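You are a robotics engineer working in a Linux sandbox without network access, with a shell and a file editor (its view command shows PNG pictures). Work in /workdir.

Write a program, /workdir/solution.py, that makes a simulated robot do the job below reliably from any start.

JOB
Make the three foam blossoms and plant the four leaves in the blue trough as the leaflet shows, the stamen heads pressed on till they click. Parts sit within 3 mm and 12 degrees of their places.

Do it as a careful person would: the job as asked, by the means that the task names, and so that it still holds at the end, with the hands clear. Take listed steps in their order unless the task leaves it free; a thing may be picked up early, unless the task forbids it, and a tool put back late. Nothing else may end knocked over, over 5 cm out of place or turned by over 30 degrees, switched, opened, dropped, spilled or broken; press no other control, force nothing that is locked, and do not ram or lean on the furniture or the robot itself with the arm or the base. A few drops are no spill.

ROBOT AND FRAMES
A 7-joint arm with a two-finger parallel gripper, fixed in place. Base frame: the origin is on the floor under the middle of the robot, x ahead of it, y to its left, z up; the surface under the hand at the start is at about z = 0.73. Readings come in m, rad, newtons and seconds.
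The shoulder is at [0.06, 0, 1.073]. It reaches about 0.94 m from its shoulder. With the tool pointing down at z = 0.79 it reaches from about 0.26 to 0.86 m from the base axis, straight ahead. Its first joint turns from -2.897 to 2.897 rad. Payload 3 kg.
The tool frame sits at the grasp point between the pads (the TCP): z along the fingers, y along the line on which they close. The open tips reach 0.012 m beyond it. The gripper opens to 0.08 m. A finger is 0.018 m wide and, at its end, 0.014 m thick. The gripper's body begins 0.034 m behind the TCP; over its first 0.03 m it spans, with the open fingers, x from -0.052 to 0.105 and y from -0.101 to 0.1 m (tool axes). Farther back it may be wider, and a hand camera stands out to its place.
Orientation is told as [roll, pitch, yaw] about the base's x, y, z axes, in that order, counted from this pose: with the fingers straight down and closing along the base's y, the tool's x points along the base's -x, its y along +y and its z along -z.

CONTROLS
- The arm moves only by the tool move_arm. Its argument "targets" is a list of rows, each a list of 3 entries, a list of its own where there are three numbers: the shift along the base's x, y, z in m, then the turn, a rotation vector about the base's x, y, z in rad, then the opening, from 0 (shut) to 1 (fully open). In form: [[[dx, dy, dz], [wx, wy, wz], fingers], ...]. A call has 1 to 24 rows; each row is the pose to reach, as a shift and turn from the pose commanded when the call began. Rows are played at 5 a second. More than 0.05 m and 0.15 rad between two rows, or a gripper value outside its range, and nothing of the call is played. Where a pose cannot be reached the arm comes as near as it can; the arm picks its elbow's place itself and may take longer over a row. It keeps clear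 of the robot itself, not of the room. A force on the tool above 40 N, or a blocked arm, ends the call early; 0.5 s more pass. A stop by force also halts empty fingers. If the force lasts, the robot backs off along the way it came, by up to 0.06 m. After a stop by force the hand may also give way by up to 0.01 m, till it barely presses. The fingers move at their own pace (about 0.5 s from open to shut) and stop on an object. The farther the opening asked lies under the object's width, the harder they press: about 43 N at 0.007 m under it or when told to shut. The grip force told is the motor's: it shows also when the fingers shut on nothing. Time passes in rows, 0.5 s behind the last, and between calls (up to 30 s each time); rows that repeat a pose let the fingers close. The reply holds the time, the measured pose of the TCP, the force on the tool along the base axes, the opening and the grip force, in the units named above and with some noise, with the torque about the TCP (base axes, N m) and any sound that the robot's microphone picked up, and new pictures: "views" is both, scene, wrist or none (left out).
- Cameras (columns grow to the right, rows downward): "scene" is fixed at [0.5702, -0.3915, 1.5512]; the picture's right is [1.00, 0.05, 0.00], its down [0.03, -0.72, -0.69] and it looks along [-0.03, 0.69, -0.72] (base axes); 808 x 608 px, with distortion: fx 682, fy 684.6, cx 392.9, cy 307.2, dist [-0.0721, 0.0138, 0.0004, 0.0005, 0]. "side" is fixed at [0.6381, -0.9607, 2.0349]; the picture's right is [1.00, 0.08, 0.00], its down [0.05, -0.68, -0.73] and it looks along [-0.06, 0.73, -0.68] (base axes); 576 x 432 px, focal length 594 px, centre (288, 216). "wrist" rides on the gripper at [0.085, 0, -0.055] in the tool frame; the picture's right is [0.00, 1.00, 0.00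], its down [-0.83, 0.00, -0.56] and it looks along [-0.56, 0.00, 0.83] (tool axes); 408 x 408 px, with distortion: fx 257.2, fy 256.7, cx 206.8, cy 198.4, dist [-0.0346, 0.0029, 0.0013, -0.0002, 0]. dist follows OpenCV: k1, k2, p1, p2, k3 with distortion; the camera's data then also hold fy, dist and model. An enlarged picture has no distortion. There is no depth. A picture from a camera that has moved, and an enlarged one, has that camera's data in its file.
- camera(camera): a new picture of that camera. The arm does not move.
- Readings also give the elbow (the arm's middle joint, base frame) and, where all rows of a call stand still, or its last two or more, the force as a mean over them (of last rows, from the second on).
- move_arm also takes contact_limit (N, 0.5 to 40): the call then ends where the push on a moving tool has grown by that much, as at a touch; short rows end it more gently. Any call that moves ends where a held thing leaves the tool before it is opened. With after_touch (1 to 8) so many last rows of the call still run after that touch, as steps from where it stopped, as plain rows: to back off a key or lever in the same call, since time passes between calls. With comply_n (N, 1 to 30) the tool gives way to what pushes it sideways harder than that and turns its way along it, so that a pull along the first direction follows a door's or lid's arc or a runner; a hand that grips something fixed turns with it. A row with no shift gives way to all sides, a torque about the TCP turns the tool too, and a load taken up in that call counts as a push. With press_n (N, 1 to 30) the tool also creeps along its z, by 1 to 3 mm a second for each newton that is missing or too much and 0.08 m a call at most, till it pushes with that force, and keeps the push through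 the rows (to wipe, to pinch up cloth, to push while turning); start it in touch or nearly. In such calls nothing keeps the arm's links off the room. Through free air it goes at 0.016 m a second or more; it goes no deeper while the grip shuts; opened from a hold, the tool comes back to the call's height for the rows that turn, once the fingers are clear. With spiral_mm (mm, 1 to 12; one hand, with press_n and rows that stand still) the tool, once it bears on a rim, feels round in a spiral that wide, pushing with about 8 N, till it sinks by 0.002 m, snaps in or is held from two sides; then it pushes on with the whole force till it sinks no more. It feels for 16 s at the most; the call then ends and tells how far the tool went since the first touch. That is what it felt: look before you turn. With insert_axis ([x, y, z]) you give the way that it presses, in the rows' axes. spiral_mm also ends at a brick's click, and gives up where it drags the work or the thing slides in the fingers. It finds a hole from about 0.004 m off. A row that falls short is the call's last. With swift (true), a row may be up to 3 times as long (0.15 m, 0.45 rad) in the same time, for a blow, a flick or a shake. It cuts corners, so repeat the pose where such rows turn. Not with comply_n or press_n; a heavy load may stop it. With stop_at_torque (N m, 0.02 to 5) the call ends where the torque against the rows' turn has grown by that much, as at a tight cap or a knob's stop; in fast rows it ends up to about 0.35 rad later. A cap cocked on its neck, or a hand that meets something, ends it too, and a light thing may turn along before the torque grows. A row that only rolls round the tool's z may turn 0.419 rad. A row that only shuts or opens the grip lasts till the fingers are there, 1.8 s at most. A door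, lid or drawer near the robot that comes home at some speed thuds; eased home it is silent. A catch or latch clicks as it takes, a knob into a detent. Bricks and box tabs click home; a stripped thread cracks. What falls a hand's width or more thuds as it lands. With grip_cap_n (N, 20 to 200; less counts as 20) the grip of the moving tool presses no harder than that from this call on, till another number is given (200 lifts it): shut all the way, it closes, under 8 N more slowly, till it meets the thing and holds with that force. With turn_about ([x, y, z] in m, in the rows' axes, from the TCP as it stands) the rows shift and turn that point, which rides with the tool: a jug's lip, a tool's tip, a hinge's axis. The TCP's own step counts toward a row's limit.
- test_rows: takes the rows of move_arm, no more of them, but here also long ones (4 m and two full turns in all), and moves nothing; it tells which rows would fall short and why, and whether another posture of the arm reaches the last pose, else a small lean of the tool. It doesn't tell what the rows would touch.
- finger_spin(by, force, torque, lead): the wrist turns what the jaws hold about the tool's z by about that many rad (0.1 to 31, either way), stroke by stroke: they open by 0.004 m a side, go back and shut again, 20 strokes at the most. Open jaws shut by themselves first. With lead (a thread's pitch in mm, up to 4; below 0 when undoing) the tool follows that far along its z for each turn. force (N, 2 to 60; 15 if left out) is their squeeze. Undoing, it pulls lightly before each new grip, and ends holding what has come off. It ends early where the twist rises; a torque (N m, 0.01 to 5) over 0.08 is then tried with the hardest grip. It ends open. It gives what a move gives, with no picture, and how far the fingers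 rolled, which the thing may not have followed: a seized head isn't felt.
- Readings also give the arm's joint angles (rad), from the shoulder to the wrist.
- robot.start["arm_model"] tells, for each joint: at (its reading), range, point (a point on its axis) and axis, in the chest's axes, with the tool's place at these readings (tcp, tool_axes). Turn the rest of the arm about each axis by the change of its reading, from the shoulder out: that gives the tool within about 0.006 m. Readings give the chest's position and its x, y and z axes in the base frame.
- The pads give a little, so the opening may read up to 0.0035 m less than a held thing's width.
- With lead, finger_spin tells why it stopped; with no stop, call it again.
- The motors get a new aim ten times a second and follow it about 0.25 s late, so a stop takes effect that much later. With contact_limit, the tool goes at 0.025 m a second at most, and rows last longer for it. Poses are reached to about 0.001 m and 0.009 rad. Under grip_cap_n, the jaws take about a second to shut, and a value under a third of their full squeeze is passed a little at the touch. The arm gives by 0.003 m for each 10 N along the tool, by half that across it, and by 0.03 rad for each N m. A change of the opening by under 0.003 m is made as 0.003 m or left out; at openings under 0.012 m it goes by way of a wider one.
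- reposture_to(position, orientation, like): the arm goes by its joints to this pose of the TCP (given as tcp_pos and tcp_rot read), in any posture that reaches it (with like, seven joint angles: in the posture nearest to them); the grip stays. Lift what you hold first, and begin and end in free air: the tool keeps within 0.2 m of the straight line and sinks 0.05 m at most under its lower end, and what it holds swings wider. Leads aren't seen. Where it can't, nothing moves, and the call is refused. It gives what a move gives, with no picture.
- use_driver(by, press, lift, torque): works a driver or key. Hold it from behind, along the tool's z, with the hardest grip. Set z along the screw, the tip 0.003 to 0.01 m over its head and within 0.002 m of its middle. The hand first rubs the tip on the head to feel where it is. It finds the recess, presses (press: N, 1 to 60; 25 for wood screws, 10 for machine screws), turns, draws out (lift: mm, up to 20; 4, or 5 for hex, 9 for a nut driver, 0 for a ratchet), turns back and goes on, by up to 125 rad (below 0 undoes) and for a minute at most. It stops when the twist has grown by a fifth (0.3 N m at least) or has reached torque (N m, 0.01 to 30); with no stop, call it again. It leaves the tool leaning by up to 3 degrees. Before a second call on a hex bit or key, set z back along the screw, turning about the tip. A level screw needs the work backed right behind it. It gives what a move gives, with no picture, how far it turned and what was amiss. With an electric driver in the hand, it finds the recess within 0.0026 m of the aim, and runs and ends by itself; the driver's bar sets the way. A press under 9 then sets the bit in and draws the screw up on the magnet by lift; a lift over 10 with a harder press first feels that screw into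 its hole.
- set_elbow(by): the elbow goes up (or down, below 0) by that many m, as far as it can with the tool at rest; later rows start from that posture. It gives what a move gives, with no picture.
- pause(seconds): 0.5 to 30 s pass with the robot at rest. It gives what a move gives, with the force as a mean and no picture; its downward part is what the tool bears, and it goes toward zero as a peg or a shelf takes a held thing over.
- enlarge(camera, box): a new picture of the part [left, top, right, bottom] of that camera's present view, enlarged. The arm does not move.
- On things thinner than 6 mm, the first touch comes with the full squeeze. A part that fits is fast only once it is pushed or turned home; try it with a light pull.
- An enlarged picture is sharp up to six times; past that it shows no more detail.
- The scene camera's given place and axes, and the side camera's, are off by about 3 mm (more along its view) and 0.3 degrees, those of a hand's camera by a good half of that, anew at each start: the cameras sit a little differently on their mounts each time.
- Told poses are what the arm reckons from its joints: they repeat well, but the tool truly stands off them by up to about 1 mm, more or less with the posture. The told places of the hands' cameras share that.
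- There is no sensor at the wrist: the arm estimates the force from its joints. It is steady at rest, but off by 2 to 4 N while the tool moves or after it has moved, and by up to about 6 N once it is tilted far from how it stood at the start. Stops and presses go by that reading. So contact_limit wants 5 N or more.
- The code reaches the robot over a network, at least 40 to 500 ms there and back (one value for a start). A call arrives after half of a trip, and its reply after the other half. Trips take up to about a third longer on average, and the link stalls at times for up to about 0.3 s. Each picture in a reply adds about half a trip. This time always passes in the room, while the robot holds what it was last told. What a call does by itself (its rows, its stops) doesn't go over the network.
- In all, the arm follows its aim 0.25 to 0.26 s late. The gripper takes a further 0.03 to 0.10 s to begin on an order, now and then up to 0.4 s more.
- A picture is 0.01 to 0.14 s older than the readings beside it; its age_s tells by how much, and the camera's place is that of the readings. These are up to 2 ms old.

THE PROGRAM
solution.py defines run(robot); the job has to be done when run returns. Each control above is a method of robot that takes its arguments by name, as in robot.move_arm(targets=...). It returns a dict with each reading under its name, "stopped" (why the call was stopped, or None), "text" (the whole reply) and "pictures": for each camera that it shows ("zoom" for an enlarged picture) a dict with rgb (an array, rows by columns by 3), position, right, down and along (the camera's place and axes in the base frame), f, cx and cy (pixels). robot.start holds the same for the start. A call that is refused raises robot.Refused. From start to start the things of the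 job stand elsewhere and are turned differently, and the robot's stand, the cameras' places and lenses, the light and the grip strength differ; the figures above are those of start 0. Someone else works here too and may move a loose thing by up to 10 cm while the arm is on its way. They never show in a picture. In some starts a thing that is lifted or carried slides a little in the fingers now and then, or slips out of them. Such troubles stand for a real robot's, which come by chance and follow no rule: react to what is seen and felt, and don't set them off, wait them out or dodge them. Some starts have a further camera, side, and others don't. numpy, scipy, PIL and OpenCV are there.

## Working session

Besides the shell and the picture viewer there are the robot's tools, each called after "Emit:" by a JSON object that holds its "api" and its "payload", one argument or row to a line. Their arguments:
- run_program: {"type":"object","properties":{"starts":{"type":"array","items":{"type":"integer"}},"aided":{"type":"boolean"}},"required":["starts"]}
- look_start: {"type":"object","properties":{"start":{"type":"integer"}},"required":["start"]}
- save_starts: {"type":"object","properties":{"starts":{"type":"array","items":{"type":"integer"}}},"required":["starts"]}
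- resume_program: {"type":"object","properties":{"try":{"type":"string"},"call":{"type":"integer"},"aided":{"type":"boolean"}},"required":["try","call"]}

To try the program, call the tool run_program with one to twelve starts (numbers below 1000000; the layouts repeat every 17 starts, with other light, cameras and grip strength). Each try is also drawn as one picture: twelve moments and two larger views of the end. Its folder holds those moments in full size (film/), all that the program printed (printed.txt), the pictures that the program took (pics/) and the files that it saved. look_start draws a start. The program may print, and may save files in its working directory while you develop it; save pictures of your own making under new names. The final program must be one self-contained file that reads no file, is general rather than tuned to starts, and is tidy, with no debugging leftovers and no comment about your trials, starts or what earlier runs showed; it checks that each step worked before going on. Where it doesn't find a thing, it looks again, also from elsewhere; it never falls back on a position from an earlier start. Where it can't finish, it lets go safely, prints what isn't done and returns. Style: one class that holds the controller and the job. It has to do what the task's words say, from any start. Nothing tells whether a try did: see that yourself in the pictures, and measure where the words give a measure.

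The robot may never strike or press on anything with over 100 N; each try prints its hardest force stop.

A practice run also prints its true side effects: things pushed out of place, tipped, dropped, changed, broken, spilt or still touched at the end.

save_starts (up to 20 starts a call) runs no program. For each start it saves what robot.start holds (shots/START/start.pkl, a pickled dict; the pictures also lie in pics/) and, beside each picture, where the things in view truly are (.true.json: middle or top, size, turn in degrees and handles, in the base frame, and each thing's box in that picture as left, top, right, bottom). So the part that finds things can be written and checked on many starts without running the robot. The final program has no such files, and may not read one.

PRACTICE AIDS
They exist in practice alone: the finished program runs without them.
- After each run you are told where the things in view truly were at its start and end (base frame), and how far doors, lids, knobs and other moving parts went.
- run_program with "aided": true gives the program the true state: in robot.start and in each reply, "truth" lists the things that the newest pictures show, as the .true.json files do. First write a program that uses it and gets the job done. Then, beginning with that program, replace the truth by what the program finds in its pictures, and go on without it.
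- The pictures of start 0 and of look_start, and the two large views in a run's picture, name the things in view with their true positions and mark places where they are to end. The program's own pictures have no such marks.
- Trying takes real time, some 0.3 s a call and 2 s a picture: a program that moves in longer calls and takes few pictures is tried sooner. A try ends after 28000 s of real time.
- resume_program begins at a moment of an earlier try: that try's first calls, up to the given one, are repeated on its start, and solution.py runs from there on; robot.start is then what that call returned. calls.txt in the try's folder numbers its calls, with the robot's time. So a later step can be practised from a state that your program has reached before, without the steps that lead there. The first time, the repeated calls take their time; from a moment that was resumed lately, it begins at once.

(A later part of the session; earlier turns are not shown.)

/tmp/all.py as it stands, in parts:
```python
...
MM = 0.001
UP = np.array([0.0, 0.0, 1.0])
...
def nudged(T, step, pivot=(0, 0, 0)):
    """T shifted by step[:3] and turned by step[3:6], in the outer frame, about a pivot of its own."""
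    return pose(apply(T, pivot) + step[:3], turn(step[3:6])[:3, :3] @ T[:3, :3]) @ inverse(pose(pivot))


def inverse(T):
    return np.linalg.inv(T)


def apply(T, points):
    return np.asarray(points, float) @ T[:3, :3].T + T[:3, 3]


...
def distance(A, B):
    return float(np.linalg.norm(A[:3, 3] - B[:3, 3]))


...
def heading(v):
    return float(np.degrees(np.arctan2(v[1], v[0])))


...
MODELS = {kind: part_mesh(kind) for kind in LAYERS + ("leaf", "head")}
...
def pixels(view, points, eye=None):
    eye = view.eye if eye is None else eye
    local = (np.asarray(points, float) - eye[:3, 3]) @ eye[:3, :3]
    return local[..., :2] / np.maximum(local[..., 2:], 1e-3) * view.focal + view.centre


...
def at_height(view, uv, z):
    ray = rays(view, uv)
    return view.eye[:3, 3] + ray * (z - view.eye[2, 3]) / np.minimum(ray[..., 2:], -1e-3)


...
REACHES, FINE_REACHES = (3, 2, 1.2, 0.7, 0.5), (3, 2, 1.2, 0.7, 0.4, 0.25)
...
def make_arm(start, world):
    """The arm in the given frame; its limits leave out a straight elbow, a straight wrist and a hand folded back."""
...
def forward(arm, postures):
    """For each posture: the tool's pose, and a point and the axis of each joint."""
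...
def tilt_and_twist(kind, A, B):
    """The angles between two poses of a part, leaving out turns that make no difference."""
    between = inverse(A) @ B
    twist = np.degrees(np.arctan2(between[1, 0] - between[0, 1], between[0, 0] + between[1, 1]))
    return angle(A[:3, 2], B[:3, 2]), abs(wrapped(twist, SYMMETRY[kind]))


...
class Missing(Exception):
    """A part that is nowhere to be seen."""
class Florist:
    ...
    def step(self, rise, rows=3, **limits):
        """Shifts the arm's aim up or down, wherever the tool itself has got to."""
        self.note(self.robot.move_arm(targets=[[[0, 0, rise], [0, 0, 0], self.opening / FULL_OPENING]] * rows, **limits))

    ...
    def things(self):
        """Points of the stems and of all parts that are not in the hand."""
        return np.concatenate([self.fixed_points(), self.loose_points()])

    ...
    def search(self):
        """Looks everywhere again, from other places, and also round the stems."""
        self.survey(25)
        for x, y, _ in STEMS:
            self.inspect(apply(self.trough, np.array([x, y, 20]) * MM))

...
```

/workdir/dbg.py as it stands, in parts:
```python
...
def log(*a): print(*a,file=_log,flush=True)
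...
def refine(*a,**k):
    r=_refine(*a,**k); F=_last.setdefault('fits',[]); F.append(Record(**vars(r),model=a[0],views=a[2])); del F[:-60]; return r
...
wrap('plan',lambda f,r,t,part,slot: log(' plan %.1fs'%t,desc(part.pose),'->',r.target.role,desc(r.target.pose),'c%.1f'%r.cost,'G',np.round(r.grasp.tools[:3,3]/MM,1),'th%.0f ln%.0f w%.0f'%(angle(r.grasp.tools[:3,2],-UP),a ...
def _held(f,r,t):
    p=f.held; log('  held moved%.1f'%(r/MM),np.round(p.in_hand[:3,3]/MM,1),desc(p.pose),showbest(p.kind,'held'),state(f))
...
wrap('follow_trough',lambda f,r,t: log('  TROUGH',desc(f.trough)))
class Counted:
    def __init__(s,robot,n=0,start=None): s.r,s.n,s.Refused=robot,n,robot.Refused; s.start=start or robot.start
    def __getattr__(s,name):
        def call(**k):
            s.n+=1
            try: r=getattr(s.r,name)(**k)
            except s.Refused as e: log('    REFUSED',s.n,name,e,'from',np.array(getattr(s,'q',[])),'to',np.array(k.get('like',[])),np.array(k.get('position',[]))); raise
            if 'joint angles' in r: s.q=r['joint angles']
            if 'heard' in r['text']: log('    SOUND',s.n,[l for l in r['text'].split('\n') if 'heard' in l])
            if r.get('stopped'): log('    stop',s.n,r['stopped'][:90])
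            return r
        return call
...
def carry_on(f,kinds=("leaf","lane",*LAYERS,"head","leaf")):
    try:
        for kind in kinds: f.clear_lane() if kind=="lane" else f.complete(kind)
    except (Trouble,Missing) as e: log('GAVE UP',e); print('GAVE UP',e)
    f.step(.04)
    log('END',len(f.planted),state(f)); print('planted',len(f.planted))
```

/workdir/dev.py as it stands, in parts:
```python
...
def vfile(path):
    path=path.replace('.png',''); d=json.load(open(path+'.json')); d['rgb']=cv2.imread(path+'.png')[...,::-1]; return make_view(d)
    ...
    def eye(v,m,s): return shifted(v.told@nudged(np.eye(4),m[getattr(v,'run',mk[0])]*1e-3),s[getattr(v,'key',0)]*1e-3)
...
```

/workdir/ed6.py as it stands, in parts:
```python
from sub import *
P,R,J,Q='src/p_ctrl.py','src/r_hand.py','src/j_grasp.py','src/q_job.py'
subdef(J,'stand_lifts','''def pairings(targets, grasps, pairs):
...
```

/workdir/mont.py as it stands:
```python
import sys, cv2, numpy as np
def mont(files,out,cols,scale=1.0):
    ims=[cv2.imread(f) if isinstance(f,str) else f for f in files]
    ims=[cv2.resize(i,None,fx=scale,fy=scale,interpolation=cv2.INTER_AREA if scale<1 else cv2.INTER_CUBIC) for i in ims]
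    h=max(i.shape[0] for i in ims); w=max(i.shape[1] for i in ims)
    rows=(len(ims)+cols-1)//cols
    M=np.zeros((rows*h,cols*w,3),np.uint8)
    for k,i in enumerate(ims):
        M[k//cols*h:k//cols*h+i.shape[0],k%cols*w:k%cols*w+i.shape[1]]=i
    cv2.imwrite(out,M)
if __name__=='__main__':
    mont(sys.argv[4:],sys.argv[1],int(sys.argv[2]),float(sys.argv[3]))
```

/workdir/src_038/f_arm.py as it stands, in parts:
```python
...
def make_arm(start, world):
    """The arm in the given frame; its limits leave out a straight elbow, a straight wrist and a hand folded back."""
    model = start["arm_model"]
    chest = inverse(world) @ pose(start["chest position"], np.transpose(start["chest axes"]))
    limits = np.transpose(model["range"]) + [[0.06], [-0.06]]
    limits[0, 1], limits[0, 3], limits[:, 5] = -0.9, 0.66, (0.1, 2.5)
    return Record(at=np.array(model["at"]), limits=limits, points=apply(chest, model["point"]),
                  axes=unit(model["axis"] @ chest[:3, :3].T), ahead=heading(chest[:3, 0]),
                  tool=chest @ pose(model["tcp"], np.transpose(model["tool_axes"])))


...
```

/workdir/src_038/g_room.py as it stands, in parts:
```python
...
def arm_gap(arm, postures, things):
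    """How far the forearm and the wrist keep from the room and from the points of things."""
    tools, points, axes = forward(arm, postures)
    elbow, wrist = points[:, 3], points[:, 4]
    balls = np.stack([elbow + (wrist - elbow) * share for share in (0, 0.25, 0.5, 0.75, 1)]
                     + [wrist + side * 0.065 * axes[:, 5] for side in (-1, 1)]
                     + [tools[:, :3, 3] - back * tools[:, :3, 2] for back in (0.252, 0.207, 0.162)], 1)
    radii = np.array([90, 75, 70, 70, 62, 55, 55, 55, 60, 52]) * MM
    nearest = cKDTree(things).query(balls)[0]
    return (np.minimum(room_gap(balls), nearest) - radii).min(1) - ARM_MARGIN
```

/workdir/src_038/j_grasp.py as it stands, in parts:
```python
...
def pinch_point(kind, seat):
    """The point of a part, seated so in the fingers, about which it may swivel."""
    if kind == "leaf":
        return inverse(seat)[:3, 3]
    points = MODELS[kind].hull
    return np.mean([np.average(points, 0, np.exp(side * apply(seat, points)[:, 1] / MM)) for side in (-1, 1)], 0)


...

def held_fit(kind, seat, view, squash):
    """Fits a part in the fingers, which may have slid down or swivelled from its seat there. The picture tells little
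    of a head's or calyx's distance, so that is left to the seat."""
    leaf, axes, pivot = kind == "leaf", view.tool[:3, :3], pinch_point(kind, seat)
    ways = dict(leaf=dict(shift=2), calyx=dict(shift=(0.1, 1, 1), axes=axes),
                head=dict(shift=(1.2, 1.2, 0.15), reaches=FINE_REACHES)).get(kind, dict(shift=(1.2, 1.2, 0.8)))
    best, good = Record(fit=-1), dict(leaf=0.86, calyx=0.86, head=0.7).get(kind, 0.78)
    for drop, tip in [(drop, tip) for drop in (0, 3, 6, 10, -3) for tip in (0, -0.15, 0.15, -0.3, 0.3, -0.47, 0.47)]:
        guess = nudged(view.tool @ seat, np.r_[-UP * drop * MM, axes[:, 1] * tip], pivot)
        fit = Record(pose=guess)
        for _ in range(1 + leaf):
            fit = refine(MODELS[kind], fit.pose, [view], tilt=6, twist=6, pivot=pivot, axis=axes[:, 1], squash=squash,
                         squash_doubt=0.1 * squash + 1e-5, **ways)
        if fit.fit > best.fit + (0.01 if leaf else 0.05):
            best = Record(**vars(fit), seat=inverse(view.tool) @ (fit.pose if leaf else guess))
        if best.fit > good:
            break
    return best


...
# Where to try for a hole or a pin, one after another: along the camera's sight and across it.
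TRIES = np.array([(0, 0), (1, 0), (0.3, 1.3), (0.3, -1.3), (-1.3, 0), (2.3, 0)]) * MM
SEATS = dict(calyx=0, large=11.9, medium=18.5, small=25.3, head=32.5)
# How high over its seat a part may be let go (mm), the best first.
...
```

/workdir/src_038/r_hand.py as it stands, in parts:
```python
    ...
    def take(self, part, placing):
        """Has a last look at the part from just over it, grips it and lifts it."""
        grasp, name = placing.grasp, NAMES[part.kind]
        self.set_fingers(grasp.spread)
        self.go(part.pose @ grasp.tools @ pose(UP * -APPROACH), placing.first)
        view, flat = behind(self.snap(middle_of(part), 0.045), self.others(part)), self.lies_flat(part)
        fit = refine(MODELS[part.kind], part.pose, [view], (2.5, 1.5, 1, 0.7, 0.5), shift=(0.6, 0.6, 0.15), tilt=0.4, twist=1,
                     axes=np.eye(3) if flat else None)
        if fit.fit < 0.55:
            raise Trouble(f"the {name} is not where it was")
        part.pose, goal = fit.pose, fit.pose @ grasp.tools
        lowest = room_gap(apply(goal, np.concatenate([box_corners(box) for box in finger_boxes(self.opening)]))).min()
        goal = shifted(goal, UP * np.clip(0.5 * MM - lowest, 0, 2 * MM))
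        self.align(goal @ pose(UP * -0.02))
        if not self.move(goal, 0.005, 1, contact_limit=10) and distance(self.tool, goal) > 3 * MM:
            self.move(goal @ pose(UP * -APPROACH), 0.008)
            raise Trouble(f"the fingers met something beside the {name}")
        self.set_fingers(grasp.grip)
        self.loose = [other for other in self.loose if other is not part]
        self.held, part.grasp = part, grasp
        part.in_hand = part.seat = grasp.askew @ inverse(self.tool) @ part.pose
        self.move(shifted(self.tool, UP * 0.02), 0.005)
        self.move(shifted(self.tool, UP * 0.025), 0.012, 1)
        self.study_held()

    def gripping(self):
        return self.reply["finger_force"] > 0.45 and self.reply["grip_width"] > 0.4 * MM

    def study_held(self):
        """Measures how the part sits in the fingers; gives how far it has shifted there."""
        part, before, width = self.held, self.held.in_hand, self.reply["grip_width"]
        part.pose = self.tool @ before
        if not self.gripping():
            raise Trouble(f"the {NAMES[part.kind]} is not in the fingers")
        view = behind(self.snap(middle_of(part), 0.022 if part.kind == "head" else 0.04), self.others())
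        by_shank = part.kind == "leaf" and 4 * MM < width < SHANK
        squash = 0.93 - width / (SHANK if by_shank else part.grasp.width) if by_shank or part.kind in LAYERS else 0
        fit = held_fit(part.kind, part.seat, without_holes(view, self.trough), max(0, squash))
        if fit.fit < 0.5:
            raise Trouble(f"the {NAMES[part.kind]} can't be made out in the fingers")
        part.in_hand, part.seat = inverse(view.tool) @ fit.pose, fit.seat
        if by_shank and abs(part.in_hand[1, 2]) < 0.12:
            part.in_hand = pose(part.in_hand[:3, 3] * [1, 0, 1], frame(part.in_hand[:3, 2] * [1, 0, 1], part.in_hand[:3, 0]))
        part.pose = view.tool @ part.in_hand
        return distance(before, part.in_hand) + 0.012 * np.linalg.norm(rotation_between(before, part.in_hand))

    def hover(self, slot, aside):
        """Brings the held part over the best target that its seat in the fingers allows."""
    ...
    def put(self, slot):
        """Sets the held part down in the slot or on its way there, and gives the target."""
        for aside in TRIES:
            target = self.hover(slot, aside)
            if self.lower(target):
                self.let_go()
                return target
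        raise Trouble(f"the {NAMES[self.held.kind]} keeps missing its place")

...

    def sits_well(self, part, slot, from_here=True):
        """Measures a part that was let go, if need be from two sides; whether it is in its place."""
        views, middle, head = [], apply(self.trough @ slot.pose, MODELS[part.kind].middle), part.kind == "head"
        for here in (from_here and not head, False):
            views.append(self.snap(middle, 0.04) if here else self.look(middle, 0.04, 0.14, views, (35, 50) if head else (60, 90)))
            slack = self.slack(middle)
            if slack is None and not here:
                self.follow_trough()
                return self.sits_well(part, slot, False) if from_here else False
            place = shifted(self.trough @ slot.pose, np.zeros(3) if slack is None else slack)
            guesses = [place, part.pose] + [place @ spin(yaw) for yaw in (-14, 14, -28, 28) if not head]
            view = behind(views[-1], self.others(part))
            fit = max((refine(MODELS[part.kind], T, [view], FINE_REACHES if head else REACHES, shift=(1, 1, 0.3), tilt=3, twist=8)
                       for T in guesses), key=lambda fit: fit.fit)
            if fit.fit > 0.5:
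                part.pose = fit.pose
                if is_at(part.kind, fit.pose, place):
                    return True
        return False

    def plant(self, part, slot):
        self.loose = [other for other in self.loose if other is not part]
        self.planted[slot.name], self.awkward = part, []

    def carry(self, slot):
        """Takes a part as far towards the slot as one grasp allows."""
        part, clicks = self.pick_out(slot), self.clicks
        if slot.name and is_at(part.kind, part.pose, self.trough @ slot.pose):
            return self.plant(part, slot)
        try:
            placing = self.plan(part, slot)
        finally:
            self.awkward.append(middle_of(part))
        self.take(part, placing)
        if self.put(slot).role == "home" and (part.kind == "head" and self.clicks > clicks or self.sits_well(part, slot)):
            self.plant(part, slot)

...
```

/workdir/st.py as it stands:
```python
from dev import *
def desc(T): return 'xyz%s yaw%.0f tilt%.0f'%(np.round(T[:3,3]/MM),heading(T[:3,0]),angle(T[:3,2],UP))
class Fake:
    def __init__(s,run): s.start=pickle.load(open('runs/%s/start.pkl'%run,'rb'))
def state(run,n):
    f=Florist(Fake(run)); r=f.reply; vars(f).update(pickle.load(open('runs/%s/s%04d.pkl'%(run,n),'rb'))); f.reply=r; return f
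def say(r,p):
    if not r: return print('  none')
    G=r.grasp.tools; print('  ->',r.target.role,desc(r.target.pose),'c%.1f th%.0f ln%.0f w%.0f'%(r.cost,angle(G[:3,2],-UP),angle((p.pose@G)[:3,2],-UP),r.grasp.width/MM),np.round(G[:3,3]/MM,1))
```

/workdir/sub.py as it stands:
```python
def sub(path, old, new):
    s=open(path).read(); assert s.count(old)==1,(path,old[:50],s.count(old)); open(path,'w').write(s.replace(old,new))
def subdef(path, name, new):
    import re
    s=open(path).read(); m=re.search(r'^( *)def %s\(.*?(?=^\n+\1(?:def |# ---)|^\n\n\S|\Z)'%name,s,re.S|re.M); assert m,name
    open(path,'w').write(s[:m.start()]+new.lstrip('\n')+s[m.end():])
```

```bash
cd /workdir && export OMP_NUM_THREADS=1; cat > chk34.py <<'E'
from st import *
import re
arm=make_arm(Fake('037_start32').start,np.eye(4)); seen=set()
for f in sorted(glob.glob('runs/03[2-7]_start*/log.txt')):
    for l in open(f):
        m=re.search(r'REFUSED.*reposture.*from \[(.*?)\] to \[(.*?)\]',l)
        if m:
            a,b=[np.array(x.split(),float) for x in m.groups()]
            if len(b)<7 or tuple(np.round(b,1)) in seen: continue
            seen.add(tuple(np.round(b,1))); T,P,A=forward(arm,b[None])
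            print(f[5:16],np.round(b,2),'elbow',np.round(P[0,3],2),'wrist',np.round(P[0,4],2),'tcp',np.round(T[0,:3,3],2))
E
python chk34.py | head -70; ls shots/15/pics
```

```text
032_start16 [ 2.56  0.8  -1.41  2.25  0.85  0.69  0.28] elbow [-0.09  0.2   1.28] wrist [0.17 0.44 1.12] tcp [0.3  0.51 0.95]
032_start16 [ 2.58  1.13 -1.8   2.23  0.07  0.95  1.41] elbow [-0.13  0.22  1.22] wrist [0.21 0.41 1.22] tcp [0.42 0.37 1.14]
032_start16 [ 2.29  1.32 -1.24  2.17  0.27  0.68  1.71] elbow [-0.09  0.29  1.13] wrist [0.25 0.43 0.98] tcp [0.45 0.4  0.87]
032_start16 [ 2.32  1.21 -1.3   2.21  0.14  0.7   1.74] elbow [-0.09  0.28  1.16] wrist [0.24 0.42 1.02] tcp [0.44 0.4  0.91]
032_start16 [ 2.45  1.18 -1.58  2.2   0.16  0.93  1.54] elbow [-0.11  0.25  1.19] wrist [0.23 0.43 1.14] tcp [0.43 0.38 1.04]
032_start16 [ 2.31  1.28 -1.32  2.15  0.26  0.82  1.67] elbow [-0.09  0.28  1.15] wrist [0.25 0.44 1.02] tcp [0.44 0.4  0.91]
032_start16 [ 2.3   1.31 -1.32  2.12  0.24  0.86  1.7 ] elbow [-0.09  0.28  1.13] wrist [0.25 0.45 1.01] tcp [0.44 0.4  0.91]
032_start16 [ 2.32  1.24 -1.33  2.13  0.2   0.86  1.62] elbow [-0.09  0.28  1.16] wrist [0.24 0.45 1.03] tcp [0.43 0.41 0.92]
032_start16 [ 2.32  1.23 -1.33  2.14  0.2   0.85  1.62] elbow [-0.09  0.28  1.16] wrist [0.24 0.45 1.03] tcp [0.43 0.41 0.93]
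032_start16 [ 2.3   1.19 -1.35  2.15  0.31  0.84  1.57] elbow [-0.08  0.28  1.17] wrist [0.26 0.44 1.05] tcp [0.44 0.4  0.93]
032_start16 [ 2.32  1.29 -1.34  2.1   0.11  0.92  1.68] elbow [-0.09  0.28  1.14] wrist [0.24 0.46 1.03] tcp [0.44 0.4  0.94]
032_start16 [ 2.36  1.14 -1.45  2.15  0.12  0.92  1.54] elbow [-0.09  0.26  1.2 ] wrist [0.25 0.44 1.1 ] tcp [0.44 0.39 0.99]
032_start16 [ 2.59  1.09 -1.81  2.23  0.07  0.96  1.31] elbow [-0.13  0.21  1.24] wrist [0.21 0.41 1.23] tcp [0.42 0.37 1.15]
032_start16 [ 2.28  1.25 -1.24  2.18  0.23  0.66  1.63] elbow [-0.08  0.29  1.15] wrist [0.25 0.42 0.99] tcp [0.44 0.4  0.88]
032_start16 [ 2.31  1.15 -1.3   2.22  0.11  0.69  1.66] elbow [-0.08  0.27  1.18] wrist [0.25 0.42 1.03] tcp [0.44 0.4  0.92]
032_start16 [ 2.55  1.13 -1.86  2.19  0.36  1.04  1.06] elbow [-0.12  0.22  1.23] wrist [0.22 0.4  1.26] tcp [0.42 0.37 1.15]
032_start16 [ 2.28  1.25 -1.27  2.2   0.62  0.66  1.27] elbow [-0.08  0.29  1.15] wrist [0.26 0.42 1.  ] tcp [0.44 0.4  0.88]
032_start16 [ 2.34  1.09 -1.46  2.16  0.    0.82  1.46] elbow [-0.08  0.26  1.21] wrist [0.26 0.44 1.11] tcp [0.46 0.4  1.01]
032_start16 [ 2.47  1.09 -1.59  2.3   0.14  0.66  1.35] elbow [-0.11  0.24  1.22] wrist [0.24 0.4  1.14] tcp [0.45 0.39 1.05]
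033_start20 [ 1.71  0.72 -0.56  1.87 -0.82  1.39 -0.71] elbow [0.07 0.26 1.26] wrist [0.24 0.52 1.02] tcp [0.42 0.43 0.9 ]
033_start22 [ 2.56  0.76 -1.48  2.15  0.36  1.09 -1.5 ] elbow [-0.08  0.19  1.3 ] wrist [0.18 0.46 1.17] tcp [0.3  0.46 0.98]
033_start22 [ 2.6   1.2  -1.91  2.28  0.64  0.82  0.65] elbow [-0.14  0.21  1.21] wrist [0.21 0.38 1.25] tcp [0.42 0.39 1.17]
033_start22 [ 2.55  1.16 -1.69  2.33  0.68  0.71  0.72] elbow [-0.13  0.23  1.21] wrist [0.22 0.39 1.16] tcp [0.42 0.4  1.07]
033_start22 [ 2.34  1.26 -1.28  2.27  0.92  0.47  0.78] elbow [-0.1   0.28  1.15] wrist [0.24 0.4  1.  ] tcp [0.44 0.42 0.9 ]
033_start22 [ 2.39  1.2  -1.37  2.3   0.81  0.52  0.83] elbow [-0.1   0.26  1.17] wrist [0.24 0.4  1.04] tcp [0.44 0.42 0.94]
033_start22 [-1.02  1.04  1.63  2.26 -0.4   0.76 -0.98] elbow [ 0.27 -0.19  1.24] wrist [0.48 0.14 1.16] tcp [0.5  0.33 1.05]
033_start23 [ 2.52  0.85 -1.23  2.45  2.07  0.32  0.25] elbow [-0.1   0.21  1.26] wrist [0.16 0.38 1.02] tcp [0.33 0.42 0.88]
033_start23 [ 2.34  1.09 -1.01  2.3   2.39  0.4   0.11] elbow [-0.1   0.26  1.18] wrist [0.17 0.4  0.93] tcp [0.34 0.44 0.78]
033_start23 [ 2.4   0.81 -1.09  2.42  2.3   0.28  0.01] elbow [-0.08  0.23  1.26] wrist [0.16 0.39 1.  ] tcp [0.32 0.42 0.84]
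033_start25 [ 2.69  0.95 -1.73  2.24  0.6   0.98  0.92] elbow [-0.13  0.18  1.27] wrist [0.18 0.42 1.21] tcp [0.34 0.45 1.05]
033_start25 [ 2.52  0.88 -1.48  2.26  0.61  0.77  0.97] elbow [-0.09  0.21  1.27] wrist [0.2  0.43 1.13] tcp [0.36 0.46 0.97]
033_start26 [ 2.68  0.68 -1.59  2.57  1.83  0.29  1.53] elbow [-0.08  0.16  1.32] wrist [0.2  0.33 1.11] tcp [0.38 0.37 0.98]
033_start26 [ 2.24  0.79 -0.67  1.79  0.66  0.8   1.54] elbow [-0.07  0.24  1.25] wrist [-0.01  0.56  1.03] tcp [0.02 0.65 0.82]
033_start26 [ 2.22  0.78 -0.65  1.79  0.65  0.79  1.54] elbow [-0.06  0.24  1.25] wrist [-0.01  0.56  1.03] tcp [0.02 0.65 0.82]
033_start26 [-1.43  1.09  1.77  2.98 -1.6   0.55 -2.67] elbow [ 0.18 -0.26  1.23] wrist [0.27 0.09 1.09] tcp [0.29 0.28 0.97]
033_start26 [-1.29  1.11  1.55  2.97 -1.87  0.57 -2.54] elbow [ 0.22 -0.25  1.21] wrist [0.27 0.1  1.05] tcp [0.27 0.29 0.92]
033_start26 [-1.12  1.1   1.55  2.9  -1.91  0.6  -2.41] elbow [ 0.26 -0.22  1.21] wrist [0.28 0.14 1.05] tcp [0.26 0.32 0.92]
033_start26 [-1.29  0.88  1.55  2.83 -1.76  0.35 -2.6 ] elbow [ 0.21 -0.21  1.27] wrist [0.33 0.09 1.05] tcp [0.34 0.27 0.93]
033_start26 [-1.49  1.17  1.47  2.83 -1.55  0.56 -3.12] elbow [ 0.17 -0.29  1.19] wrist [0.33 0.04 1.04] tcp [0.38 0.22 0.92]
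033_start26 [-1.4   1.01  1.82  2.98 -1.62  0.5  -2.56] elbow [ 0.18 -0.24  1.26] wrist [0.26 0.11 1.09] tcp [0.27 0.29 0.97]
033_start26 [-1.23  1.07  1.58  2.97 -1.91  0.56 -2.42] elbow [ 0.23 -0.23  1.23] wrist [0.26 0.12 1.05] tcp [0.25 0.3  0.92]
033_start26 [-1.28  1.11  1.75  2.97 -1.68  0.61 -2.53] elbow [ 0.22 -0.24  1.23] wrist [0.26 0.12 1.09] tcp [0.25 0.31 0.96]
033_start26 [-1.15  1.08  1.56  2.92 -1.91  0.58 -2.4 ] elbow [ 0.25 -0.22  1.22] wrist [0.27 0.13 1.05] tcp [0.26 0.31 0.92]
033_start32 [ 2.27  0.88 -0.19  0.91 -0.36  1.69 -1.01] elbow [-0.12  0.24  1.21] wrist [-0.33  0.57  1.22] tcp [-0.25  0.64  1.02]
033_start32 [ 2.26  1.03 -0.2   0.88 -0.33  1.57 -0.96] elbow [-0.13  0.25  1.16] wrist [-0.33  0.58  1.12] tcp [-0.26  0.65  0.92]
033_start32 [ 0.72  0.9   1.07  1.99 -0.99  0.69 -0.31] elbow [0.22 0.23 1.24] wrist [0.03 0.52 1.04] tcp [-0.06  0.61  0.86]
033_start32 [ 2.48  0.39 -0.76  2.21  0.18  0.7   1.78] elbow [-0.04  0.15  1.34] wrist [-0.03  0.46  1.09] tcp [-0.    0.54  0.89]
033_start32 [ 2.34  0.65 -0.6   2.13  0.4   0.56  1.66] elbow [-0.08  0.21  1.28] wrist [-0.04  0.47  0.99] tcp [-0.    0.55  0.79]
033_start32 [ 1.61  0.24  0.69  2.26 -0.89  1.05 -0.77] elbow [0.   0.13 1.36] wrist [-0.23  0.34  1.12] tcp [-0.2   0.43  0.92]
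037_start22 [ 2.5   0.82 -1.4   2.24 -0.03  0.62  1.51] elbow [-0.08  0.21  1.28] wrist [0.19 0.44 1.12] tcp [0.37 0.48 0.98]
037_start22 [ 2.44  0.85 -1.27  2.24 -0.02  0.57  1.6 ] elbow [-0.08  0.22  1.26] wrist [0.18 0.44 1.07] tcp [0.35 0.49 0.93]
037_start23 [ 2.45  0.85 -1.24  2.27  0.74  0.7   1.02] elbow [-0.09  0.22  1.26] wrist [0.17 0.44 1.05] tcp [0.3  0.47 0.87]
037_start28 [ 2.42  0.54 -0.91  2.15  0.38  1.13 -0.14] elbow [-0.05  0.19  1.32] wrist [0.05 0.48 1.08] tcp [0.09 0.47 0.86]
037_start28 [ 2.69  0.96 -1.18  2.3   1.49  0.4  -0.35] elbow [-0.16  0.19  1.23] wrist [0.06 0.44 1.01] tcp [0.2  0.54 0.87]
037_start28 [ 2.52  1.12 -0.97  2.15  1.74  0.35 -0.49] elbow [-0.15  0.23  1.17] wrist [0.06 0.46 0.92] tcp [0.21 0.55 0.78]
037_start32 [ 2.28  0.88 -0.21  0.9  -0.34  1.69 -1.01] elbow [-0.12  0.24  1.21] wrist [-0.33  0.57  1.22] tcp [-0.25  0.64  1.02]
037_start32 [ 2.39  0.48 -0.61  1.96 -0.78  1.42 -0.81] elbow [-0.06  0.18  1.32] wrist [-0.09  0.51  1.11] tcp [0.09 0.54 0.98]
037_start32 [ 2.35  0.93 -0.61  1.79 -0.57  1.19 -0.75] elbow [-0.11  0.24  1.21] wrist [-0.09  0.54  0.95] tcp [0.09 0.57 0.81]
037_start32 [ 2.29  0.71 -0.51  2.15 -1.51  0.89 -0.37] elbow [-0.08  0.22  1.27] wrist [-0.04  0.45  0.95] tcp [0.09 0.56 0.81]
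037_start32 [ 2.34  0.65 -0.6   2.13  0.4   0.56  1.66] elbow [-0.08  0.21  1.28] wrist [-0.04  0.47  0.99] tcp [-0.    0.55  0.79]
037_start32 [ 2.4   0.72 -0.49  1.83  0.95  0.39  0.72] elbow [-0.11  0.21  1.26] wrist [-0.17  0.51  1.02] tcp [-0.18  0.66  0.85]
037_start32 [ 2.36  0.81 -0.44  1.77  1.02  0.36  0.66] elbow [-0.11  0.22  1.24] wrist [-0.17  0.52  0.98] tcp [-0.18  0.66  0.81]
037_start32 [ 2.02  0.63 -0.08  1.88  0.45  0.25  1.02] elbow [-0.04  0.23  1.28] wrist [-0.14  0.51  1.02] tcp [-0.18  0.66  0.85]
037_start32 [ 2.12  0.89 -0.27  1.39  0.28  0.9   1.49] elbow [-0.08  0.26  1.21] wrist [-0.17  0.6   1.03] tcp [-0.19  0.69  0.83]
037_start32 [ 2.09  0.86 -0.23  1.41  0.24  0.9   1.51] elbow [-0.07  0.26  1.22] wrist [-0.16  0.6   1.04] tcp [-0.19  0.69  0.84]
037_start32 [ 2.39  0.4  -0.33  2.28  0.27  0.5   0.61] elbow [-0.06  0.15  1.33] wrist [-0.16  0.39  1.03] tcp [-0.18  0.47  0.83]
037_start32 [ 2.46  0.53 -0.38  2.23  0.44  0.45  0.49] elbow [-0.1   0.17  1.31] wrist [-0.17  0.39  0.99] tcp [-0.18  0.48  0.79]
037_start32 [ 2.8   0.57 -1.35  2.51  1.03  0.51  2.02] elbow [-0.09  0.14  1.33] wrist [0.09 0.38 1.08] tcp [0.19 0.46 0.89]
037_start32 [ 2.46  0.76 -0.94  2.36  1.41  0.45  1.77] elbow [-0.09  0.21  1.27] wrist [0.08 0.41 0.98] tcp [0.19 0.48 0.79]
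037_start32 [ 2.63  0.88 -2.02  2.3   0.64  1.8  -0.55] elbow [-0.1   0.17  1.3 ] wrist [0.27 0.32 1.29] tcp [0.28 0.29 1.07]
000_scene.json
000_scene.png
000_scene.true.json
000_side.json
000_side.png
000_side.true.json
000_wrist.json
000_wrist.png
000_wrist.true.json
```

View /workdir/runs/037_start32/film.png

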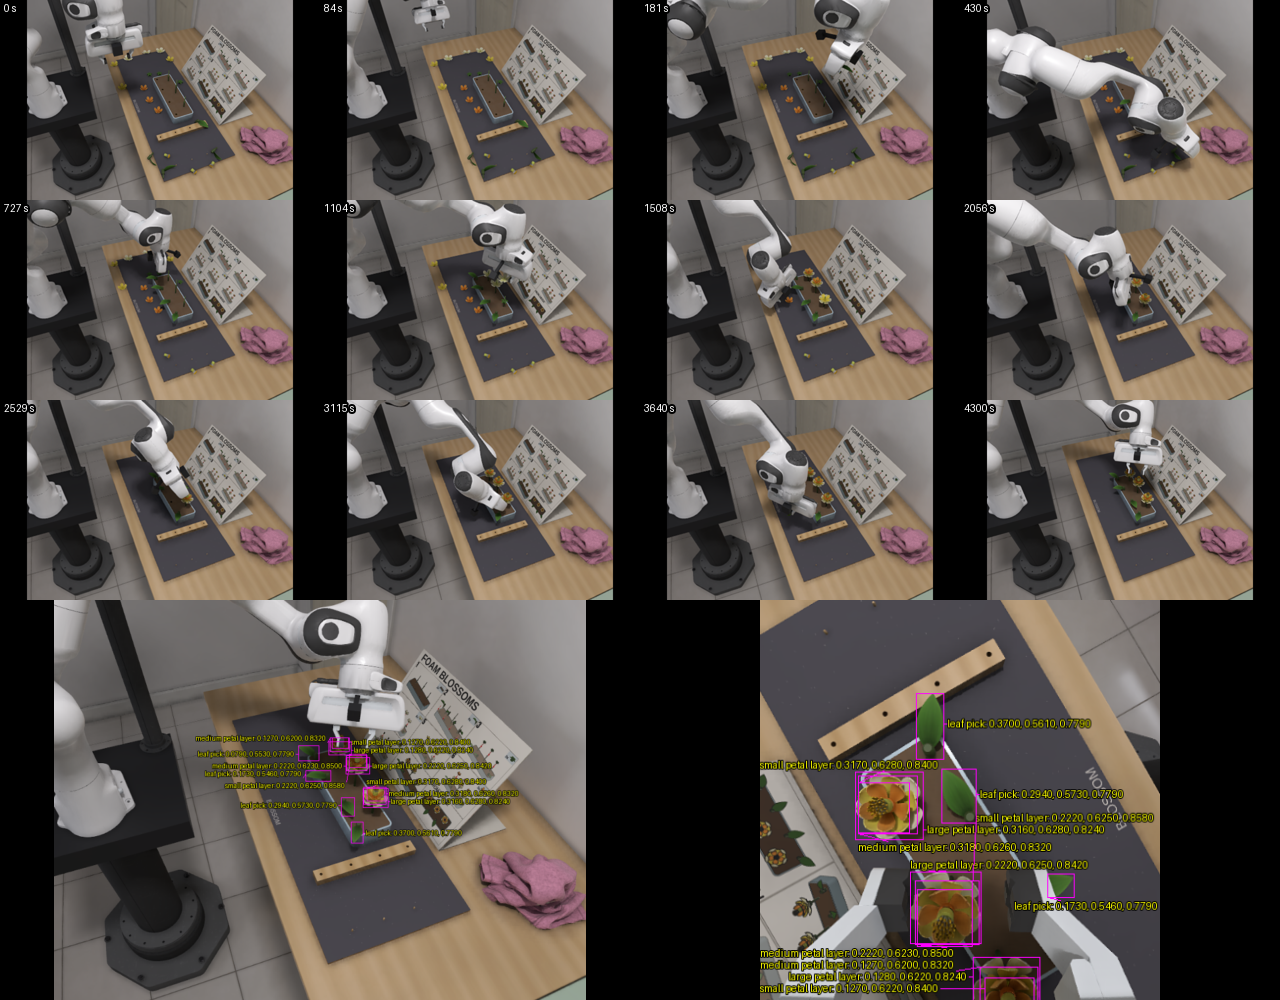

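```bash
cd /workdir && python mont.py v/a.png 2 1 shots/15/pics/000_scene.png shots/15/pics/000_side.png shots/0/pics/000_scene.png shots/0/pics/000_side.png
```

```text
(no output)
```

View /workdir/v/a.png

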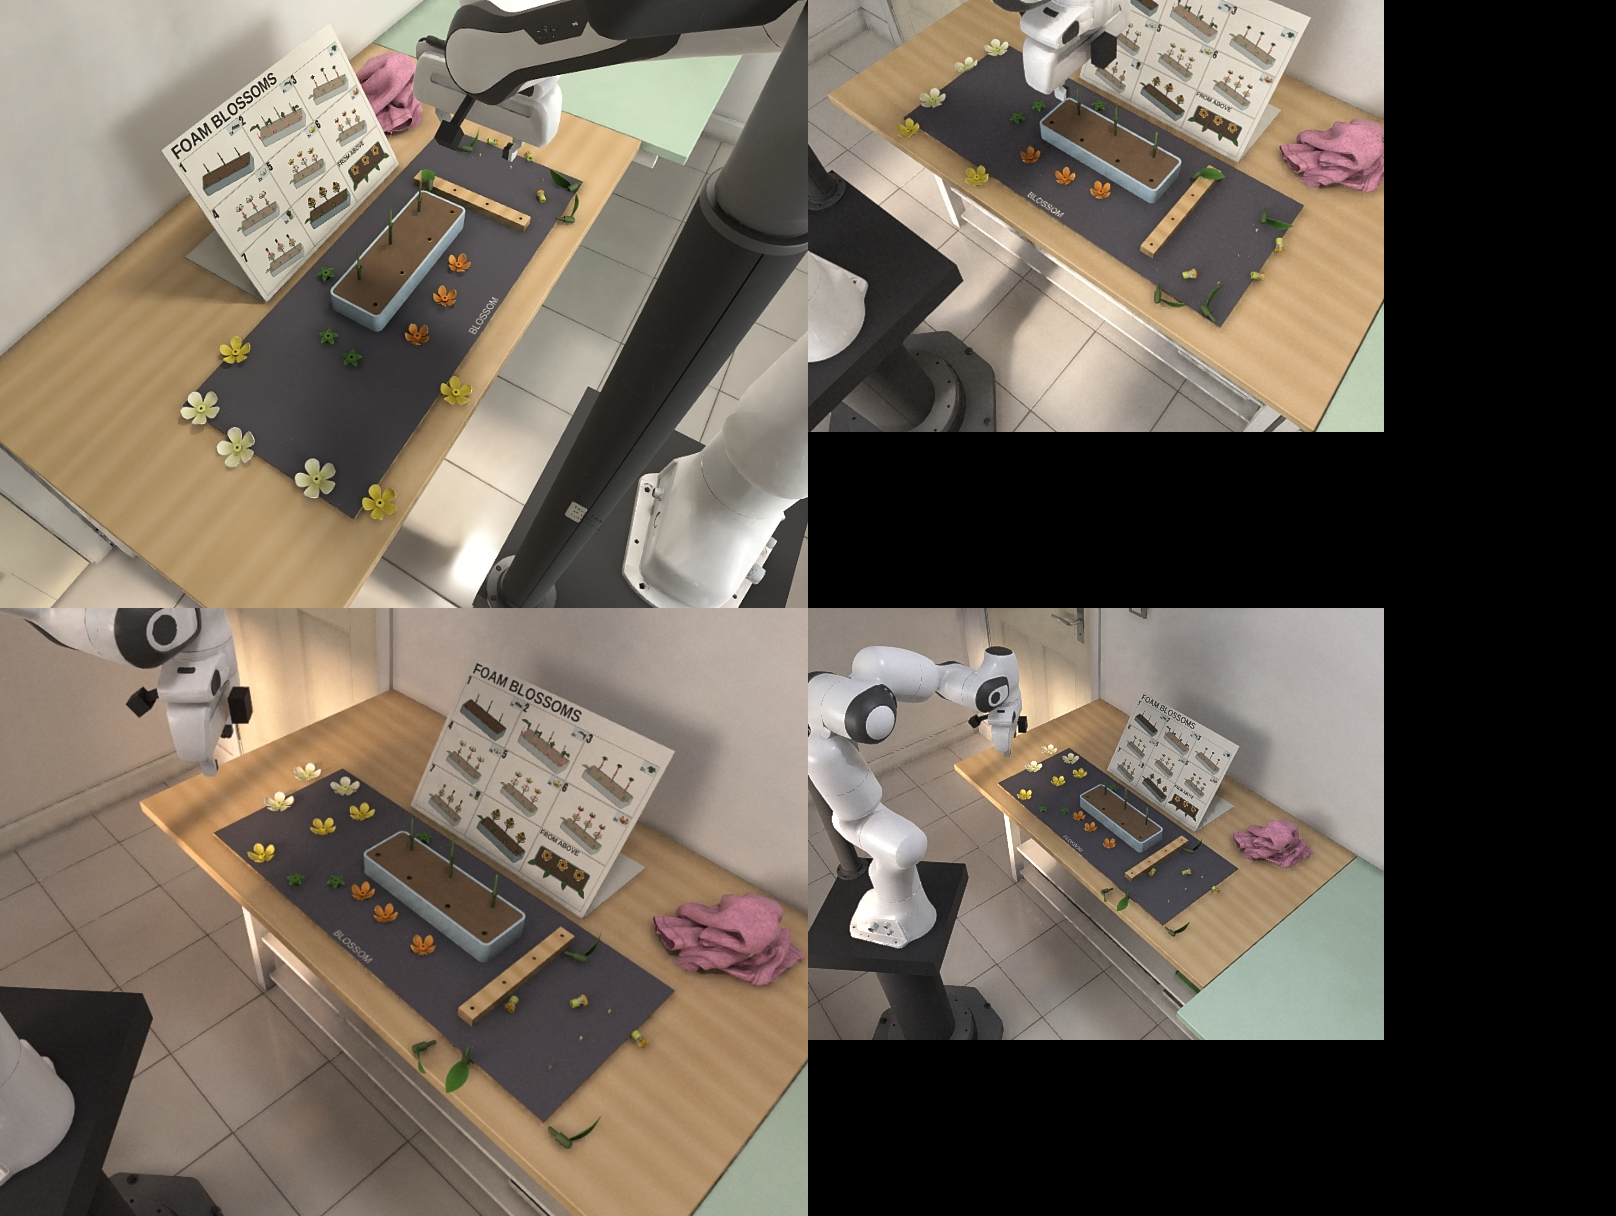

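```bash
cd /workdir && export OMP_NUM_THREADS=1; cat > chk35.py <<'E'
from st import *
for p,uv in (('shots/15/pics/000_scene',(528,585)),('shots/0/pics/000_side',(40,258)),('shots/15/pics/000_side',(10,186))):
    v=vfile(p); print(at_height(v,uv,.75),v.eye[:3,3])
v=vfile('shots/15/pics/000_scene'); f=at_height(v,(528,585),.75)
for z in (.9,1.1,1.2,1.3): print(z,pixels(v,np.r_[f[:2],z]),np.linalg.norm(np.r_[f[:2],z]-v.eye[:3,3])/v.focal[0]*1000)
E
python chk35.py
```

```text
[-0.1511  0.1701  0.75  ] [-0.4225  0.197   1.6101]
[-0.1775  0.168   0.75  ] [ 0.6381 -0.9607  2.0349]
[-0.1695  0.1711  0.75  ] [ 0.6596 -0.0126  1.6101]
0.9 [551.3547 548.1674] 1.1699078198175303
1.1 [598.7384 473.4387] 0.8896235874835361
1.2 [634.8792 416.4412] 0.7574729559828156
1.3 [686.3684 335.2377] 0.6351445438613429
```

```bash
cd /workdir && cat > ed8.py <<'E'
from sub import *
p='src/f_arm.py'
sub(p,'''    """The arm in the given frame; its limits leave out a straight elbow, a straight wrist and a hand folded back."""
''','''    """The arm in the given frame, and the mast on its stand. The limits leave out an elbow that is straight or at
    the mast, a straight wrist and a hand folded back."""
''')
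sub(p,'''    limits[0, 1], limits[0, 3], limits[:, 5] = -0.9, 0.66, (0.1, 2.5)
''','''    limits[1, 0], limits[0, 1], limits[0, 3], limits[:, 5] = 1.98, -0.9, 0.66, (0.1, 2.5)
''')
sub(p,'''ahead=heading(chest[:3, 0]),
''','''ahead=heading(chest[:3, 0]), mast=apply(chest, (-0.165, 0.17, 0)),
''')
sub('src/g_room.py','''    nearest = cKDTree(things).query(balls)[0]
''','''    nearest = np.minimum(cKDTree(things).query(balls)[0], np.linalg.norm((balls - arm.mast)[..., :2], axis=2) - 0.035)
''')
sub('src/g_room.py','keep from the room and from the points of things."""\n    tools, points, axes','keep from the room, the mast and the points of things."""\n    tools, points, axes')
p='src/j_grasp.py'
subdef(p,'is_at','''
def is_at(kind, T, place, share):
    """Whether a part keeps within that share of the tolerances; a stamen head may still be waiting to be pressed on."""
    return distance(T, place) < (3 * share + (kind == "head")) * MM and np.hypot(*tilt_and_twist(kind, T, place)) < 12 * share
''')
sub(p,'''TRIES = np.array([(0, 0), (1, 0), (0.3, 1.3), (0.3, -1.3), (-1.3, 0), (2.3, 0)]) * MM
''','''TRIES = np.array([(0, 0), (1, 0), (-1.1, 0), (0.3, 1.1), (0.3, -1.1), (2.1, 0), (-2.1, 0)]) * MM
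# The share of the tolerances that a part may use when it is put in, and before it is worth taking out again.
AT_FIRST, AT_LAST = 0.75, 0.96
''')
subdef(p,'held_fit','''
def held_fit(kind, seat, view, squash, measured):
    """Fits a part in the fingers, which may have slid down or swivelled from its seat there. The picture tells little
    of its distance, so that is left to the seat of a head or calyx, and to the measured seat of a leaf."""
    leaf, axes, pivot = kind == "leaf", view.tool[:3, :3], pinch_point(kind, seat)
    pinch = dict(twist=6, pivot=pivot, axis=axes[:, 1], squash=squash, squash_doubt=0.1 * squash + 1e-5)
    ways = dict(leaf=dict(shift=2), calyx=dict(shift=(0.1, 1, 1), axes=axes),
                head=dict(shift=(1.2, 1.2, 0.15), reaches=FINE_REACHES)).get(kind, dict(shift=(1.2, 1.2, 0.8)))
    best, good = Record(fit=-1), dict(leaf=0.86, calyx=0.86, head=0.7).get(kind, 0.78)
    if leaf and measured:
        fit = refine(MODELS[kind], view.tool @ seat, [view], shift=(0.4, 1, 0.4), axes=axes, tilt=2, **pinch)
        best = Record(pose=fit.pose, fit=fit.fit + 0.03, seat=inverse(view.tool) @ fit.pose)
    for drop, tip in [(drop, tip) for drop in (0, 3, 6, 10, -3) for tip in (0, -0.15, 0.15, -0.3, 0.3, -0.47, 0.47)]:
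        if best.fit > good:
            break
        guess = nudged(view.tool @ seat, np.r_[-UP * drop * MM, axes[:, 1] * tip], pivot)
        fit = Record(pose=guess)
        for _ in range(1 + leaf):
            fit = refine(MODELS[kind], fit.pose, [view], tilt=6, **pinch, **ways)
        if fit.fit > best.fit + (0.01 if leaf else 0.05):
            best = Record(pose=fit.pose, fit=fit.fit, seat=inverse(view.tool) @ (fit.pose if leaf else guess))
    return best
''')
p='src/r_hand.py'
sub(p,'''        self.study_held()

    def gripping''','''        self.study_held(measured=False)

    def gripping''')
sub(p,'def study_held(self):','def study_held(self, measured=True):')
sub(p,'max(0, squash))','max(0, squash), measured)')
sub(p,'self.hover(slot, aside)','self.hover(slot, aside * (1.7 if slot.kind == "leaf" else 1))')
sub(p,'def sits_well(self, part, slot, from_here=True):','def sits_well(self, part, slot, from_here=True):')
sub(p,'if is_at(part.kind, fit.pose, place):','if is_at(part.kind, fit.pose, place, AT_FIRST if from_here or self.only_leaves() else AT_LAST):')
sub(p,'if slot.name and is_at(part.kind, part.pose, self.trough @ slot.pose):','if slot.name and is_at(part.kind, part.pose, self.trough @ slot.pose, AT_FIRST):')
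sub(p,'''    def plant(self''','''    def only_leaves(self):
        return all(part.kind == "leaf" for part in self.planted.values())

    def plant(self''')
sub('dbg.py','def _held(f,r,t):','def _held(f,r,t,**k):')
sub('dbg.py',"            s.n+=1\n","            s.n+=1\n            if s.n>CAP: raise Missing('call cap')\n")
sub('dbg.py',"class Counted:","CAP=2800\nclass Counted:")
sub('dbg.py',"    f.step(.04)\n","    globals()['CAP']=1e9; f.step(.04)\n")
E
python ed8.py; cat off.py; cat chk20.py | head -30
```

```text
from dev import *
class Fake:
    def __init__(s,start): s.start=pickle.load(open(f'/workdir/shots/{start%17}/start.pkl','rb'))
def florist(start):
    w,L=pickle.load(open('/workdir/layouts.pkl','rb'))[start]
    f=Florist(Fake(start)); f.set_world(w,f.robot.start); f.loose=[Record(**q) for q in L]; x={7:2,8:2,11:-41,15:16}.get(start%17,-20); f.leaflet=LEAFLET+np.array([[x-6,x+6],[0,0],[0,0]])*MM; return f
def desc(T): return 'xyz%s yaw%.0f tilt%.0f'%(np.round(T[:3,3]/MM),heading(T[:3,0]),angle(T[:3,2],UP))
def one(start):
    f=florist(start); out=[]; slots=make_slots(); n=0
    for k,p in enumerate(f.loose):
        if p.kind not in KINDS: continue
        ss=[s for s in slots if s.kind==p.kind]; slot=ss[n%len(ss)]; n+=1; t=time.time(); T0=p.pose; txt='%d %s %s'%(start,p.kind,desc(p.pose)); worst=0
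        f.planted={s.name:make_part(s.kind,s.pose,True) for s in slots[:slots.index(slot)]}
        keep=f.loose; done={s.kind for s in slots[:slots.index(ss[0])]}; f.loose=[q for q in keep if q.kind not in done]
        for step in range(4):
            try:
                r=f.plan(p,slot); G=r.grasp.tools; worst=max(worst,r.cost)
                txt+=' -> %s %s c%.1f th%.0f ln%.0f w%.0f'%(r.target.role,np.round(r.target.pose[:3,3]/MM).astype(int),r.cost,angle(G[:3,2],-UP),angle((p.pose@G)[:3,2],-UP),r.grasp.width/MM)
            except Trouble as e: txt+=' !! %s'%e; worst=99; break
            if r.target.role=='home': break
            p.pose=r.target.pose
            if r.target.role=='rest':
                if p.kind=='leaf': sd=np.sign(p.pose[2,1]); p.pose=p.pose@spin(sd*20-np.degrees(np.arcsin(p.pose[2,0]))*sd)
                p.pose=shifted(p.pose,-UP*room_gap(apply(p.pose,MODELS[p.kind].vertices)).min())
        p.pose=T0; f.loose=keep
        if worst>LIM or time.time()-t>15: out.append(txt+' %.0fs'%(time.time()-t))
    return out
if __name__=='__main__':
    import multiprocessing as mp
    KINDS=sys.argv[1].split(','); LIM=float(sys.argv[2]); print({k:len(g.cost) for k,g in GRASPS.items()})
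    for r in mp.Pool(2).imap(one,list(map(int,sys.argv[3:])) or range(17)):
        if r: print('\n'.join(r),flush=True)
from st import *
# route regression: for all loose parts at a state, plan, then route from lifted posture to hover posture
def trial(run,n,kind,verbose=False):
    f=state(run,n); slots=[s for s in make_slots() if s.kind==kind]; q0=f.posture.copy()
    for part in [p for p in f.loose if p.kind==kind and p.sure]:
      for slot in [s for s in slots if s.name not in f.planted]:
        f.held=None; f.posture=q0
        try: pl=f.plan(part,slot)
        except Trouble as e: print(' ',e); continue
        f.opening=pl.grasp.spread
        first=solve(f.arm,part.pose@pl.grasp.tools@pose(UP*-APPROACH),pl.first[None],12)[0][0]
        out=[]
        t=time.time()
        try: out.append(len(f.route(first)))
        except Trouble: out.append('X')
        keep=f.loose; f.loose=[p for p in keep if p is not part]; f.held=part; part.in_hand=inverse(pl.grasp.tools); f.opening=pl.grasp.width
        f.posture=solve(f.arm,shifted(part.pose@pl.grasp.tools,UP*.045),pl.first[None],12)[0][0]
        last=solve(f.arm,shifted(pl.target.pose,pl.target.way*(pl.target.rise+HOVER))@pl.grasp.tools,pl.last[None],12)[0][0]
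        try:
            path=f.route(last); out.append((len(path),round(f.path_gap(path)/MM)))
        except Trouble: out.append('X')
        print(run,slot.name[-10:],np.round(middle_of(part)/MM),out,'%.1fs'%(time.time()-t),np.round(f.posture,1),np.round(last,1))
        f.loose=keep; f.held=None
if __name__=='__main__':
    trial('033_start25',1253,'head'); trial('033_start30',1131,'head'); trial('033_start21',425,'leaf'); trial('033_start26',1337,'head')
```

```bash
cd /workdir && export OMP_NUM_THREADS=1 OPENBLAS_NUM_THREADS=1; time python off.py large,medium,calyx,small 4 2>&1 | tail -20; time python off.py leaf,head 22 2>&1 | cut -c1-330 | tail -30
```

```text
{'calyx': 840, 'large': 840, 'medium': 840, 'small': 840, 'leaf': 13502, 'head': 17280}
0 small xyz[-97. -90. -39.] yaw48 tilt3 -> rest [-250 -140  -39] c17.0 th15 ln17 w40 -> home [ 0 22 76] c0.3 th0 ln0 w38 4s
0 calyx xyz[-131.   89.  -40.] yaw-12 tilt0 -> rest [-370 -120  -39] c17.4 th0 ln0 w32 -> home [95 22 32] c0.3 th0 ln0 w33 1s
5 small xyz[ 35. 107. -39.] yaw43 tilt1 !! no way to take the small petal layer 1s
7 small xyz[-35.  99. -39.] yaw-26 tilt2 !! no way to take the small petal layer 1s
9 small xyz[-121.   86.  -40.] yaw37 tilt0 -> rest [-270   40  -39] c17.5 th11 ln11 w40 -> home [95 22 58] c0.2 th0 ln0 w38 2s
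13 calyx xyz[ -3.  88. -40.] yaw46 tilt2 -> rest [ 270 -140  -39] c17.5 th2 ln0 w33 -> home [95 22 32] c0.4 th0 ln0 w33 1s
14 calyx xyz[ -2. 111. -40.] yaw-18 tilt5 -> rest [-290  -40  -39] c17.1 th5 ln0 w32 -> home [ 0 22 50] c0.3 th0 ln0 w33 1s
15 calyx xyz[-96.  94. -39.] yaw61 tilt2 -> rest [-270   40  -39] c18.2 th19 ln19 w32 -> home [95 22 32] c0.3 th0 ln0 w33 2s
{'calyx': 840, 'large': 840, 'medium': 840, 'small': 840, 'leaf': 13502, 'head': 17280}
3 leaf xyz[284. 160. -40.] yaw-157 tilt90 -> rest [-305  -64  -32] c30.0 th113 ln23 w14 -> stand [-124  -30    8] c7.9 th80 ln10 w12 -> home [-125  -30    0] c1.0 th0 ln5 w12 3s
6 leaf xyz[204. 121. -33.] yaw-82 tilt92 -> rest [ 254 -136  -32] c22.7 th85 ln20 w2 -> stand [-124  -29    8] c8.3 th80 ln10 w12 -> home [-45 -30   0] c1.4 th0 ln9 w12 2s
6 leaf xyz[248. 144. -39.] yaw-59 tilt73 -> rest [ 275 -124  -32] c26.6 th83 ln41 w2 -> stand [-124  -30    9] c8.8 th70 ln20 w12 -> home [-125  -30    0] c1.0 th0 ln5 w12 2s
7 leaf xyz[205.  99. -27.] yaw19 tilt44 -> rest [253 -59 -27] c27.0 th41 ln5 w20 -> stand [-125  -30    8] c8.1 th80 ln36 w12 -> home [125 -30   0] c1.0 th0 ln0 w12 3s
10 leaf xyz[271. 103. -34.] yaw-88 tilt90 !! no way to take the leaf 2s
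10 leaf xyz[219. 114. -34.] yaw-86 tilt90 -> rest [-326  -96  -32] c31.8 th81 ln40 w7 -> stand [-124  -30    8] c8.0 th80 ln10 w12 -> home [-125  -30    0] c1.5 th0 ln5 w12 2s
11 leaf xyz[367. 148. -26.] yaw137 tilt160 -> rest [273 -56 -18] c23.1 th160 ln39 w12 -> rest [ 265 -104  -32] c17.1 th100 ln30 w12 -> stand [-125  -30    8] c7.8 th80 ln10 w12 -> home [125 -30   0] c1.2 th0 ln0 w12 4s
14 leaf xyz[275. 117. -35.] yaw165 tilt84 -> rest [-198 -152  -27] c31.2 th104 ln21 w20 -> stand [-124  -30    8] c8.4 th80 ln10 w12 -> home [ 45 -30   0] c1.8 th0 ln9 w12 4s
real	0m48.151s
user	1m31.766s
sys	0m0.397s

real	1m44.299s
user	3m18.722s
sys	0m0.532s
```

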